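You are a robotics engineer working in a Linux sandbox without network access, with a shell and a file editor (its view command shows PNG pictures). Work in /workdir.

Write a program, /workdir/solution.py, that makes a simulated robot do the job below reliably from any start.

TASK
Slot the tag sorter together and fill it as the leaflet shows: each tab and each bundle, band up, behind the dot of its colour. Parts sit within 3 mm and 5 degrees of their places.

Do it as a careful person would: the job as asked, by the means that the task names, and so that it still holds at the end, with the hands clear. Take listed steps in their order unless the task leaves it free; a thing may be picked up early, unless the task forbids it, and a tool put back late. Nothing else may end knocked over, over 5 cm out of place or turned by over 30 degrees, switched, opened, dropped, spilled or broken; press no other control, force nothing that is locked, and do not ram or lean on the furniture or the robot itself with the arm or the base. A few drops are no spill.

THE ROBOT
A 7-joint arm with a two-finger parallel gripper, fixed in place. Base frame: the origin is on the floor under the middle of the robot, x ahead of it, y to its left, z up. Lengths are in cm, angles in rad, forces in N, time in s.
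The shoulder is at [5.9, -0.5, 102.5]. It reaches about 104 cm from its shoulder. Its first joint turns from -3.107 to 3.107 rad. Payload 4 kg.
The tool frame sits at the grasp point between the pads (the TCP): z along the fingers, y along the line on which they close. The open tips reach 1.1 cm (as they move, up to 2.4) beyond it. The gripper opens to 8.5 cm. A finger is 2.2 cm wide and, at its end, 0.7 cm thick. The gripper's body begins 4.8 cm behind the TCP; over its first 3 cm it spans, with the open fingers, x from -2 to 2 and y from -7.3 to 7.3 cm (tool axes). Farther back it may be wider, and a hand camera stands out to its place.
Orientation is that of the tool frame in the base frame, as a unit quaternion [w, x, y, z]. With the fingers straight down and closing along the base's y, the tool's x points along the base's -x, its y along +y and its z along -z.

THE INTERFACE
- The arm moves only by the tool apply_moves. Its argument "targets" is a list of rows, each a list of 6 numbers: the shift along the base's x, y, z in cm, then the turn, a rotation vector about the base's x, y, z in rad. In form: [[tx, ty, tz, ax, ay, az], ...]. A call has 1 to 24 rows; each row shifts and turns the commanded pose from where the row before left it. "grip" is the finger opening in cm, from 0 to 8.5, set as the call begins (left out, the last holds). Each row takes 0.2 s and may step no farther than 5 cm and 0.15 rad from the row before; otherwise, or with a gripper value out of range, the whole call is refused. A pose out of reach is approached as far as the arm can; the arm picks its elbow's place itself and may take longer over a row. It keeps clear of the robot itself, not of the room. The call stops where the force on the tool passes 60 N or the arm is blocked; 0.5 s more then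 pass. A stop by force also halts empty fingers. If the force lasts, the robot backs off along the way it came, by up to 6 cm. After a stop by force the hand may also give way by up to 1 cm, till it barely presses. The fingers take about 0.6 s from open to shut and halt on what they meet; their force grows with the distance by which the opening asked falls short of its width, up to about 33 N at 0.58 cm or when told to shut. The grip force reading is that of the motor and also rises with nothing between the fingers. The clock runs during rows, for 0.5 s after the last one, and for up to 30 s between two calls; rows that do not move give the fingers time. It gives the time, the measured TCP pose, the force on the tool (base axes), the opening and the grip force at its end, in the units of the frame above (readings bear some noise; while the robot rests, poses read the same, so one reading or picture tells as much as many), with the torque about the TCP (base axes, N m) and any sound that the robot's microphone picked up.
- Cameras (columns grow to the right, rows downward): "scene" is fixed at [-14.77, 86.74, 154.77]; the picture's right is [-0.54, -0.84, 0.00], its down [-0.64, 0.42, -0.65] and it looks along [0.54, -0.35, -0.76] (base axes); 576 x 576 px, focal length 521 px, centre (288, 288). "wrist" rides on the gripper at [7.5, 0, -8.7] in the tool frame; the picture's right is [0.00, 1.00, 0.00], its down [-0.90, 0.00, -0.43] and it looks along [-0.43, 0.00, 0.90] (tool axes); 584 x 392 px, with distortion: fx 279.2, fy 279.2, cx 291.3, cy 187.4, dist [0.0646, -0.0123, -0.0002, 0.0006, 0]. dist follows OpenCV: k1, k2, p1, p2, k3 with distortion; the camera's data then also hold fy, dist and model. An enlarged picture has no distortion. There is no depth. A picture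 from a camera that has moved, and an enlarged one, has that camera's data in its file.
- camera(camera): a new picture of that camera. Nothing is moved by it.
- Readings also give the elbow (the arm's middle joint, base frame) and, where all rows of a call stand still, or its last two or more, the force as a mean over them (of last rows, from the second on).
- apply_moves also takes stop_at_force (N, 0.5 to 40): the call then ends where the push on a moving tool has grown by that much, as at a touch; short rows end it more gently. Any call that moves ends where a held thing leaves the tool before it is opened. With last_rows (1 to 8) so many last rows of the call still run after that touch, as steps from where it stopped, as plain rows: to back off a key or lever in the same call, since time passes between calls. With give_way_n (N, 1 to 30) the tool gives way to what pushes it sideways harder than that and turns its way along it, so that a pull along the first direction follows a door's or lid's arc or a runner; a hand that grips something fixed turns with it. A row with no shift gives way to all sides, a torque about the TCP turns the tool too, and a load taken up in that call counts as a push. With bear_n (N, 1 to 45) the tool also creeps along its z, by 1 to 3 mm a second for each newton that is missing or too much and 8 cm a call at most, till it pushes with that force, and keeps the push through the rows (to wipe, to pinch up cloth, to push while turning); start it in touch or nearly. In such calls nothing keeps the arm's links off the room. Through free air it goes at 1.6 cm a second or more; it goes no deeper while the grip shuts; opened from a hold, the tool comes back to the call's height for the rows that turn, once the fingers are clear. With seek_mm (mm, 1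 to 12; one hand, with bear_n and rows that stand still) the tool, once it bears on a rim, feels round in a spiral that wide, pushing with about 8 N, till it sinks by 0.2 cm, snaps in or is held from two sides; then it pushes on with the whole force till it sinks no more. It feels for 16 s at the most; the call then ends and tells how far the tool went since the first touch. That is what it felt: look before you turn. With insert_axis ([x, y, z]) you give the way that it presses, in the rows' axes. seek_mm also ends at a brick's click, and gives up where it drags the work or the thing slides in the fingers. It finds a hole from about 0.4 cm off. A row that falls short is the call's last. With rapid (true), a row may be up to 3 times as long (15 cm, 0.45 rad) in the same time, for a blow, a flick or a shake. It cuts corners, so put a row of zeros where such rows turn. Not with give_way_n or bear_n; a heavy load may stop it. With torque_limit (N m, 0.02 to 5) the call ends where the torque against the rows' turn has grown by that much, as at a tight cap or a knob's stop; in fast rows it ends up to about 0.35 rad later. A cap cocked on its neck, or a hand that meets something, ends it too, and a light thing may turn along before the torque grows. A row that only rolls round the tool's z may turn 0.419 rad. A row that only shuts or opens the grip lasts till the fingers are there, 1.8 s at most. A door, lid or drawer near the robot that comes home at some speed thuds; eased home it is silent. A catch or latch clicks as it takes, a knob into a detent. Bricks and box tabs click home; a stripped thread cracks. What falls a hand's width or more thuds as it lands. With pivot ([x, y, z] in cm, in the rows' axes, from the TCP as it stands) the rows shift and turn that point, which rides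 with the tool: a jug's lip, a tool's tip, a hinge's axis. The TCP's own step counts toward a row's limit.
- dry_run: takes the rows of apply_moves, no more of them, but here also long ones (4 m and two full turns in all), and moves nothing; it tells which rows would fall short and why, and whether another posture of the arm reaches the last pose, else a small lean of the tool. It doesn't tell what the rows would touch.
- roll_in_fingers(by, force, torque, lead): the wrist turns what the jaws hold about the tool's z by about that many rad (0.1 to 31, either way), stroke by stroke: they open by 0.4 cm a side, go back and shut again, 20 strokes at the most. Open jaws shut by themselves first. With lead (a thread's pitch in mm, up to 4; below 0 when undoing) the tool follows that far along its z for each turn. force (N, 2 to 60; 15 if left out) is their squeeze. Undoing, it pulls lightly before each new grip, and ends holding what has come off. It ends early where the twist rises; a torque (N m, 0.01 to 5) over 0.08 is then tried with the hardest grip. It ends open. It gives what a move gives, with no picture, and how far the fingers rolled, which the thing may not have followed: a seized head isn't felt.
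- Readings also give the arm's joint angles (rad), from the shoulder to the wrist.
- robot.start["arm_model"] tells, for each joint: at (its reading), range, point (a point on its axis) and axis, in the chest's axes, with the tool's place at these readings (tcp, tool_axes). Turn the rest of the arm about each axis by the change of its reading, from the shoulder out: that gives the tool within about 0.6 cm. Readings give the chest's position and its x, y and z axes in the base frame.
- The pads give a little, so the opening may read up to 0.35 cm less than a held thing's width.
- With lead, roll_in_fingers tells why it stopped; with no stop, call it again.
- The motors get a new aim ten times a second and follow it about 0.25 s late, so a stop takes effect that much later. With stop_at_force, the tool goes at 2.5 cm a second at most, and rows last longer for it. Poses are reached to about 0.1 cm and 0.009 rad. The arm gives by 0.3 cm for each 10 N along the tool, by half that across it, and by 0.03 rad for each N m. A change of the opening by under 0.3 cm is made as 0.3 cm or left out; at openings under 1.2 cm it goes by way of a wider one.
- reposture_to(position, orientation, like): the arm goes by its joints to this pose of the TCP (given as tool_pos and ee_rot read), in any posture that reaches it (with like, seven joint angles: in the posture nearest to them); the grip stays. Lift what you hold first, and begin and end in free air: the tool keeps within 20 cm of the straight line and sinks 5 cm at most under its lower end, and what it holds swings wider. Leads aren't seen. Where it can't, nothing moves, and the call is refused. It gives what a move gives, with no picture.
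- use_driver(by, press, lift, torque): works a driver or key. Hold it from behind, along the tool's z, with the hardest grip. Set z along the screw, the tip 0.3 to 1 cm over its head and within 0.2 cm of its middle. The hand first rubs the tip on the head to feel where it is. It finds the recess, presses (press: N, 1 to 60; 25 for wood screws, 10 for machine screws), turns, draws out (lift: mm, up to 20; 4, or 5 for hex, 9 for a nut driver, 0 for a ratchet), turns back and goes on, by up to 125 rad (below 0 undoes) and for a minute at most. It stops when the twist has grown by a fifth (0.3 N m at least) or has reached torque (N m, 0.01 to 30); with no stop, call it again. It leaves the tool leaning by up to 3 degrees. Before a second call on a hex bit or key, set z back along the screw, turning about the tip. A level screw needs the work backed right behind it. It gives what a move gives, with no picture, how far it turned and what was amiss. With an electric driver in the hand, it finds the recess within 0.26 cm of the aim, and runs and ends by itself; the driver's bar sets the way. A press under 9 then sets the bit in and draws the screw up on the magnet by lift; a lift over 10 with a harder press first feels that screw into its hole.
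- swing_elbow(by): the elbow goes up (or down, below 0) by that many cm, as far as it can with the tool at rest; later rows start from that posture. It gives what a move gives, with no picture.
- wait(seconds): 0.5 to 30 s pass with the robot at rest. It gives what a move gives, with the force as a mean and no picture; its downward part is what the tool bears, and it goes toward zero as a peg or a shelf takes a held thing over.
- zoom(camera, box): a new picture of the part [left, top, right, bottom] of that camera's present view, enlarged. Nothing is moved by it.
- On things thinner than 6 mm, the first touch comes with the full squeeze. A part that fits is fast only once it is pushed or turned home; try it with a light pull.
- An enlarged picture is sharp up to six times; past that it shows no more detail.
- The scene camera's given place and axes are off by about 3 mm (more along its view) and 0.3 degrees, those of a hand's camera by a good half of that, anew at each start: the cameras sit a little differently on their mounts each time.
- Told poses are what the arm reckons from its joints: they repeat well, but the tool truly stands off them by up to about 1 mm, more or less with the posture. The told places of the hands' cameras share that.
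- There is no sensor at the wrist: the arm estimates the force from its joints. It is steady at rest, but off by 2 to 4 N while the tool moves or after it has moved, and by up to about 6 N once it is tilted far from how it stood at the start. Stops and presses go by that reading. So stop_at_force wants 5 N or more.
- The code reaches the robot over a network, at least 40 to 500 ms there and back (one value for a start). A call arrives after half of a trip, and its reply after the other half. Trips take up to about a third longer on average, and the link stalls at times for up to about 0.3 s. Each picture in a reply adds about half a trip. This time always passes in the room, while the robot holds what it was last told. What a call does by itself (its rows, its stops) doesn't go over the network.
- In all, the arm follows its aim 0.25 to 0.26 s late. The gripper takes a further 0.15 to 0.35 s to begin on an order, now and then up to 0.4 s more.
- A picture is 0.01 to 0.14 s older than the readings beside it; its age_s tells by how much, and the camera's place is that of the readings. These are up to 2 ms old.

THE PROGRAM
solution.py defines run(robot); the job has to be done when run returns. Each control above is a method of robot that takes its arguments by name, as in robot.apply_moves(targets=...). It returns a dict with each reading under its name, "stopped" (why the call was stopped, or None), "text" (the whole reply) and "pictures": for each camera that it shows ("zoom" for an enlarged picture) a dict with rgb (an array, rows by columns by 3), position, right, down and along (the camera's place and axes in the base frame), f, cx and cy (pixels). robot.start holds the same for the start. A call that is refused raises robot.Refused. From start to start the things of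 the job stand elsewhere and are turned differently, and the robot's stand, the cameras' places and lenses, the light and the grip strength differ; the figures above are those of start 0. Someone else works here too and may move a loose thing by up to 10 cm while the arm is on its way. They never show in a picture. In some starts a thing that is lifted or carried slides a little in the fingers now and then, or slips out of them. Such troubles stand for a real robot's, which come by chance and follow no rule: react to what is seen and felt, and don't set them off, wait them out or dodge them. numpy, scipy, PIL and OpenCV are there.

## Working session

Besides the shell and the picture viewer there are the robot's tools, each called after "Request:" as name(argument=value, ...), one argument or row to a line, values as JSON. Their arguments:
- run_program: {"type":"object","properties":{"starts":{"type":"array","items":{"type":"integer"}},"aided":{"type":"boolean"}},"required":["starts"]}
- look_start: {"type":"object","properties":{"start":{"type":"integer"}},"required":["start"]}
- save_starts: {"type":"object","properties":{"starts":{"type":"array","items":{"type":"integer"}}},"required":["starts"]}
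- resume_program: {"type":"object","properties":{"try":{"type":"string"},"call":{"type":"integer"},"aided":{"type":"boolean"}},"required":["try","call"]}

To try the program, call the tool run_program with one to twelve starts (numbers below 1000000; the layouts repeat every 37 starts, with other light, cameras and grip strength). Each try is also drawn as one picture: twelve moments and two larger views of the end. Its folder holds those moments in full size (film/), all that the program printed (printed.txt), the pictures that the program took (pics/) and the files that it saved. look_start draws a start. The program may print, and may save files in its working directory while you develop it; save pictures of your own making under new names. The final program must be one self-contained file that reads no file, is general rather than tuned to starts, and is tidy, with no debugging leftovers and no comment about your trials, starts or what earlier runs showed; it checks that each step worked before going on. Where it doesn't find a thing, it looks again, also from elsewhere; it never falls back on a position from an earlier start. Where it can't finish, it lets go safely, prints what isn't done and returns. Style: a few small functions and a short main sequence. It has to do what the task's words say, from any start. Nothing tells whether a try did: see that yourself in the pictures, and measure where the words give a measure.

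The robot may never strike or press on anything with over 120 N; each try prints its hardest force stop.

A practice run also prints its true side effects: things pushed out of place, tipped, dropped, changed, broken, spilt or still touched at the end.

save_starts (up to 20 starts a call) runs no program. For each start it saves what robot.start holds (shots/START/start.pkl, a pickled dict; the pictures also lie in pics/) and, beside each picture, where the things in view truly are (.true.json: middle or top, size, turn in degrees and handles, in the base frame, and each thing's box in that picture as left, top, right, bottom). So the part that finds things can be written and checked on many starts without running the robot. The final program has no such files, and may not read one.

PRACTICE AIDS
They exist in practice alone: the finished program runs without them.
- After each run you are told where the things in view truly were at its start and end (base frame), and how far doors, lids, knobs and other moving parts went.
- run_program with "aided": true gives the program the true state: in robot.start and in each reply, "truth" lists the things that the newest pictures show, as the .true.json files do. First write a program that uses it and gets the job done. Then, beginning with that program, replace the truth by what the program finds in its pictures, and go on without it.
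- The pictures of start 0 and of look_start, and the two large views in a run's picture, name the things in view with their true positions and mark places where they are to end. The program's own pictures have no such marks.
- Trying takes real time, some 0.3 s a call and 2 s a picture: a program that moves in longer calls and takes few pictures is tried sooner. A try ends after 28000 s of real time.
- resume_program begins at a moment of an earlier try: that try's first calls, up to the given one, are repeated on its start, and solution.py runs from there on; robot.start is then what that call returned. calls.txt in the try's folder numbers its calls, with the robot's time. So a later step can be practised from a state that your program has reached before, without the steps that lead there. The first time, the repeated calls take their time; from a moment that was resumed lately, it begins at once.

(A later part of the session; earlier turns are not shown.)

```bash
cd /workdir
cat > lib3.py <<'E'
import numpy as np, pickle
from scipy.spatial.transform import Rotation as Rot
np.set_printoptions(precision=2,suppress=True)
UP=np.array([0,0,1.]); SH=np.array([5.9,-.5,102.5]); CAM=np.array([7.5,0,-8.7])
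def Rq(q): return Rot.from_quat([q[1],q[2],q[3],q[0]]).as_matrix()
def rv(v): return Rot.from_rotvec(v).as_matrix()
def down(yaw,pitch=0,roll=0):
    x=np.array([np.cos(yaw),np.sin(yaw),0]); z=-UP; y=np.cross(z,x)
    return np.c_[x,y,z]@rv([roll,0,0])@rv([0,pitch,0])
def reach(p,R): return np.linalg.norm(p-30.95*R[:,2]-SH)
LOG=open('log.txt','w')
def log(*a): print(*a,file=LOG,flush=True)
class Arm:
    def __init__(s,robot):
        s.r=robot; s.last=robot.start; s.cp=s.p; s.cR=Rot.from_matrix(np.array(robot.start['arm_model']['tool_axes']).T).as_matrix(); s.hook=None; s.data=[]
    @property
    def p(s): return np.array(s.last['tool_pos'])
    @property
    def R(s): return Rq(s.last['ee_rot'])
    def go(s,p,R=None,step=4.5,**kw):
        R=s.cR if R is None else R
        d=np.array(p)-s.cp; w=Rot.from_matrix(R@s.cR.T).as_rotvec()
        n=max(1,int(np.ceil(max(np.linalg.norm(d)/step,np.linalg.norm(w)/.14))))
        row=list(d/n)+list(w/n); p0=s.cp
        s.cp=np.array(p,float); s.cR=R
        while n>0:
            s.last=s.r.apply_moves(targets=[row]*min(n,24),**kw); n-=24
            t=s.last['text']
            if "row's line" in t:
                e=d/np.linalg.norm(d); s.cp=p0+e*((s.p-p0)@e); break
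            if s.last['stopped'] or 'out of reach' in t:
                s.cp=s.p; s.cR=s.R; break
        extra=[l for l in t.split('\n') if l.split(':')[0] not in ('time_s','tool_pos','ee_rot','force','moment','grip_width','finger_force','joint angles','elbow','chest position','chest axes') and not l.startswith('joints allow') and 'as much as was asked' not in l]
        if extra: log('TEXT',s.last['time_s'],extra)
        if s.hook: s.hook()
        return s.last
    def grip(s,g):
        s.last=s.r.apply_moves(targets=[[0]*6],grip=g)
    def shot(s,tag,pts=None,margin=12):
        box=[0,0,584,392]
        if pts is not None:
            d=(np.atleast_2d(pts)-s.p)@s.R-CAM
            z=d@np.array([-.43,0,.903]); uv=np.c_[291.3+279.2*d[:,1]/z,187.4+279.2*(d@np.array([-.903,0,-.43]))/z]
            lo=np.maximum(uv.min(0)-margin,0); hi=np.minimum(uv.max(0)+margin,[584,392]); c=(lo+hi)/2
            h=np.array([584,392])/2*min(1,max(1/6,*((hi-lo)/[584,392]))); c=np.clip(c,h,np.array([584,392])-h)
            box=[float(x) for x in (*(c-h),*(c+h))]
        r=s.r.zoom(camera='wrist',box=box)
        s.data.append(dict(tag=tag,pic=r['pictures']['zoom'],p=s.p,R=s.R,q=s.last['joint angles'],truth=r.get('truth'),width=s.last['grip_width']))
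        return r
    def view(s,target,offset,yaw):
        home=SH-target; home[2]=0; home/=np.linalg.norm(home)
        for pull in range(40):
            eye=target+offset+pull*home
            d=target-eye; d/=np.linalg.norm(d)
            x=np.array([np.cos(yaw),np.sin(yaw),0]); y=np.cross(d,x); y/=np.linalg.norm(y)
            R=np.c_[np.cross(y,d),y,d]@rv([0,np.radians(11),0])
            p=eye-R@CAM
            if reach(p,R)<71.5: break
        s.go(p,R)
E
cat > explore.py <<'E'
def run(robot):
    try: work(robot)
    finally: pickle.dump(A[0].data,open('data.pkl','wb'))
A=[]
def work(robot):
    a=Arm(robot); A.append(a); rad=np.radians
    t=robot.start['truth']
    U=np.array([1,-1,0])/2**.5;V=np.array([1,1,0])/2**.5; Z=UP; B=np.array([U,V,Z])
    w=np.mean([np.array(t[0]['centre'])-8*V,np.array(t[1]['centre'])-12*V],0); w[2]=0
    def K(u,v,z): return w+u*U+v*V+z*Z
    a.go(a.cp*[1,1,0]+100*Z,grip=2.2)
    dots=np.array([K(u,-3.9,76.4) for u in (-13.2,-6.6,0,6.6,13.2)])
    for yaw,off,idx in ((135,(0,-6,34),range(5)),(135,(0,0,16),[1,2,3]),(45,(0,0,16),range(5)),(-45,(0,0,16),[1,2,3]),(-45,(0,-6,34),range(5)),(45,(0,-12,18),range(5)),(45,(9,0,18),range(5)),(45,(-9,0,18),range(5))):
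        a.view(dots[2],np.array(off)@B,rad(yaw)); a.shot('cal',dots[list(idx)],20)
    for u,v in ((-30,-6),(-10,-6),(10,-6),(30,-6),(30,8),(10,8),(-10,8),(-30,8)):
        a.view(K(u,v/2,77),np.array([0,v/2,32])@B,rad(45)); a.shot('survey')
    a.view(K(0,0,77),np.array([0,0,25])@B,rad(135))
    st={'held':None,'prev':None,'rel':None}
    def hook():
        r=a.last; T=r['truth']
        if st['prev'] is not None and [x['name'] for x in T]==[x['name'] for x in st['prev']]:
            for i,(p,q) in enumerate(zip(st['prev'],T)):
                near=st['held'] and q['name']==st['held'] and np.linalg.norm(q['centre']-a.p)<7.5
                if near:
                    rel=a.R.T@(q['centre']-a.p)
                    if st['rel'] is not None and (np.linalg.norm(rel-st['rel'])>.25): log('SLID',r['time_s'],q['name'],st['rel'],'->',rel,q['yaw'],q['tilt'],r['grip_width'],'tool',B@(a.p-w))
                    if st['rel'] is None or np.linalg.norm(rel-st['rel'])<2: st['rel']=rel
                elif 'centre' in p and 'tilt' in p and (np.linalg.norm(np.array(p['centre'])-q['centre'])>.35 or abs(p['tilt']-q['tilt'])>3):
                    log('MOVED',r['time_s'],q['name'],B@(p['centre']-w),'->',B@(q['centre']-w),q['yaw'],q['tilt'],'tool',B@(a.p-w))
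        st['prev']=T
    a.hook=hook
    def corners(c,size,yaw):
        return np.array([c+rv([0,0,yaw])@(np.array(size)/2*[i,j,k]) for i in(-1,1) for j in(-1,1) for k in(-1,1)])
    def move(name,near,size,depth,op,dst,top1,lift,yaw1=135,F=15):
        for attempt in range(3):
            if a.cp[2]<88: a.go(a.cp+Z*2)
            a.view(K(*near,74.6+size[2]),np.array([0,-5 if 'wall' in name else -2,17])@B,rad(135))
            r=a.shot('pre '+name,corners(K(*near,74.6+size[2]/2),np.minimum(size,12)+[2,2,0] if 'tab' not in name else [8,6,3],rad(-45)))
            c=[x for x in r['truth'] if x['name']==name]
            if not c: log('NOT SEEN',name); return
            q=min(c,key=lambda x:np.linalg.norm(x['centre']-K(*near,77)))
            if q['tilt']>5: log('TIPPED',name); return
            y=rad((q['yaw']-20)%180+20); c=np.array(q['centre']); top=c+Z*size[2]/2; end=K(*dst,top1)
            def tcp(P,R): return P-Z*depth-2.4*R[:,2]
            opts=[]
            for roll in range(0,9):
              for sg in (1,-1):
                for pitch in range(-28,29,2):
                    R0=down(y,rad(pitch),rad(roll*sg)); R1=down(rad(yaw1),rad(pitch))
                    lim=73.2 if 'wall' in name else 72.3
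                    if max(reach(tcp(top,R0)+Z*3,R0),reach(tcp(end,R1)+Z*lift,R1))<lim: opts.append((roll*100+abs(pitch),pitch,roll*sg,R0,R1))
            _,pitch,roll,R0,R1=min(opts,key=lambda o:o[0])
            g=tcp(top,R0); e=tcp(end,R1)
            a.go(g+Z*(depth+1),R0,grip=op); a.go(g,step=.5,stop_at_force=10)
            f0=np.array(a.last['force']); a.grip(0); log('grip',name,pitch,roll,'dz %.2f'%(a.p-g)[2],B@(a.last['force']-f0),a.last['moment'],a.last['grip_width'],a.last['finger_force'])
            st['held']=name; st['rel']=None; hook()
            a.go(g+Z*.6,step=.3); 
            if roll: log(' lifting',B@(a.last['force']-f0),a.last['grip_width'],[(x['name'],x['tilt'],x['centre'][2]) for x in a.last['truth'] if 'tilt' in x])
            if a.last['grip_width']>.2: a.go(g+Z*2.5,step=1)
            if a.last['grip_width']>.2: break
            log('SLIPPED OUT',name,B@(a.p-g)); st['held']=None; a.go(a.cp+Z*3,grip=op)
        hi=max(e[2]+lift,g[2]+size[2]+1 if 'wall' not in name else 0)
        up=np.r_[g[:2],hi]
        while reach(up,R0)>72.8: up[:2]+=(SH-up)[:2]*.005
        a.go(up); a.go(np.r_[e[:2],hi],R1); a.go(e+Z*lift)
        if a.last['grip_width']<.2: log('LOST',name); st['held']=None; a.shot('lost'); return
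        a.shot('hover '+name); a.shot('hand '+name,corners(end+Z*(lift-size[2]/2),np.minimum(size,9),rad(yaw1)))
        a.go(e-Z*.8,step=.4,stop_at_force=F); z1=a.p[2]-e[2]
        if z1>.2: a.go(e-Z*.8,step=.3,stop_at_force=F+12)
        log(' seat','%.2f'%z1,B@(a.p-e))
        st['held']=None; a.grip(op); a.go(a.cp+Z*3.5)
        a.view(end,np.array([0,-5,16])@B,rad(yaw1)); a.shot('post '+name,corners(end-Z*2,[14,12,4],rad(-45)))
    order=['blue','yellow','red','green','purple']
    for j in (0,1): move('long wall',(0,8+4*j),[36,.4,5],2.2,2,(0,1.9-3.8*j),80.6,1.8)
    k=0
    for u in (-24.75,-33.45):
        for v in (-9.5,-5.1,-.7):
            move('divider',(u,v),[7,.4,5.6],1.8,2,(16.5-6.6*k,0),82,5.4,45); k+=1
    for u,k in ((-13,1),(-6.5,3),(0,4),(6.5,0),(13,2)):
        move(order[k]+' size tab',(u,-9.5),[3,.84,3.2],1.2,2.2,(-13.2+6.6*k,-1.9),82.4,2.6)
    for src,k in (((25.2,-9.5),4),((25.2,-3.9),3),((33.85,-9.5),2),((33.85,-3.9),0),((33.85,1.75),1)):
        move(order[k]+' tag bundle',src,[5.5,2,9],2,3.4,(-13.2+6.6*k,0),85.4,7,F=8)
    for u in (-8,8):
        a.view(K(u,0,80),np.array([0,-10,22])@B,rad(45)); a.shot('final')
    a.view(K(0,-30,80),np.array([0,0,25])@B,rad(45)); robot.zoom(camera='wrist',box=[250,150,350,217])
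E
cat lib3.py explore.py > solution.py
```

```text
(no output)
```

Request:
run_program(
  starts=[9,2],
  aided=true,
)

```text
start 9: the program ran to its end; ended at 677 s after 512 calls; force stops 0; side effects: none; picture: runs/010_start9/film.png
truly, at the start (base frame, cm): long wall middle [47.0, 59.1, 77.1], turned -45.0 degrees; long wall middle [49.8, 61.9, 77.1], turned -45.0 degrees; divider middle [17.1, 64.2, 77.4], turned -45.0 degrees; divider middle [10.9, 70.4, 77.4], turned -45.0 degrees; divider middle [20.2, 67.3, 77.4], turned -45.0 degrees; divider middle [14.1, 73.5, 77.4], turned -45.0 degrees; divider middle [23.3, 70.4, 77.4], turned -45.0 degrees; divider middle [17.2, 76.6, 77.4], turned -45.0 degrees; blue size tab middle [39.2, 42.1, 76.6], turned -45.0 degrees; blue tag bundle middle [62.5, 26.7, 79.1], turned -45.0 degrees; yellow size tab middle [25.4, 55.9, 76.6], turned -45.0 degrees; yellow tag bundle middle [66.5, 30.7, 79.1], turned -45.0 degrees; red size tab middle [43.8, 37.5, 76.6], turned -45.0 degrees; red tag bundle middle [58.5, 22.8, 79.1], turned -45.0 degrees; green size tab middle [30.0, 51.3, 76.6], turned -45.0 degrees; green tag bundle middle [56.4, 32.8, 79.1], turned -45.0 degrees
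truly, at the end (base frame, cm): long wall middle [40.0, 52.0, 78.1], turned -46.0 degrees; long wall middle [41.7, 53.7, 77.9], turned -46.0 degrees; divider middle [56.1, 45.3, 79.0], turned -134.0 degrees; divider middle [11.3, 70.7, 77.4], turned -45.0 degrees; divider middle [20.5, 67.6, 77.4], turned -45.0 degrees; divider middle [14.2, 73.7, 77.4], turned -45.0 degrees; divider middle [23.5, 70.6, 77.4], turned -45.0 degrees; divider middle [17.3, 76.8, 77.4], turned -45.0 degrees; blue size tab middle [39.3, 42.2, 76.6], turned -45.0 degrees; blue tag bundle middle [62.5, 26.7, 79.1], turned -45.0 degrees; yellow size tab middle [25.5, 56.0, 76.6], turned -45.0 degrees; yellow tag bundle middle [66.5, 30.7, 79.1], turned -45.0 degrees; red size tab middle [43.9, 37.6, 76.6], turned -46.0 degrees; red tag bundle middle [58.5, 22.8, 79.1], turned -45.0 degrees; green size tab middle [30.2, 51.4, 76.6], turned -45.0 degrees; green tag bundle middle [56.4, 32.9, 79.1], turned -45.0 degrees

start 2: the program ran to its end; ended at 632 s after 469 calls; force stops 0; side effects: none; picture: runs/010_start2/film.png
truly, at the start (base frame, cm): long wall middle [36.4, 48.4, 77.1], turned -45.0 degrees; long wall middle [39.2, 51.3, 77.1], turned -45.0 degrees; divider middle [6.5, 53.6, 77.4], turned -45.0 degrees; divider middle [0.3, 59.8, 77.4], turned -45.0 degrees; divider middle [9.6, 56.7, 77.4], turned -45.0 degrees; divider middle [3.5, 62.9, 77.4], turned -45.0 degrees; divider middle [12.7, 59.8, 77.4], turned -45.0 degrees; divider middle [6.6, 66.0, 77.4], turned -45.0 degrees; blue size tab middle [28.6, 31.5, 76.6], turned -45.0 degrees; blue tag bundle middle [51.9, 16.1, 79.1], turned -45.0 degrees; yellow size tab middle [15.0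, 42.4, 76.2], turned -1.0 degrees; yellow tag bundle middle [55.9, 20.1, 79.1], turned -45.0 degrees; red size tab middle [33.2, 26.9, 76.6], turned -45.0 degrees; red tag bundle middle [47.9, 12.2, 79.1], turned -45.0 degrees; green size tab middle [19.4, 40.7, 76.6], turned -45.0 degrees; green tag bundle middle [45.8, 22.2, 79.1], turned -45.0 degrees
truly, at the end (base frame, cm): long wall middle [29.1, 41.3, 78.1], turned -45.0 degrees; long wall middle [32.2, 44.2, 75.9], turned -45.0 degrees; divider middle [44.6, 33.2, 78.7], turned -135.0 degrees; divider middle [0.4, 59.8, 77.4], turned -45.0 degrees; divider middle [39.9, 37.9, 78.7], turned -135.0 degrees; divider middle [3.6, 63.1, 77.4], turned -45.0 degrees; divider middle [12.6, 59.7, 77.4], turned -45.0 degrees; divider middle [6.8, 66.2, 77.4], turned -45.0 degrees; blue size tab middle [28.7, 31.5, 76.6], turned -45.0 degrees; blue tag bundle middle [51.9, 16.1, 79.1], turned -45.0 degrees; yellow size tab middle [15.0, 42.9, 76.2], turned 3.0 degrees; yellow tag bundle middle [55.9, 20.1, 79.1], turned -45.0 degrees; red size tab middle [33.4, 26.8, 76.6], turned -45.0 degrees; red tag bundle middle [47.9, 12.2, 79.1], turned -45.0 degrees; green size tab middle [19.6, 40.6, 76.6], turned -45.0 degrees; green tag bundle middle [45.8, 22.2, 79.1], turned -45.0 degrees
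```

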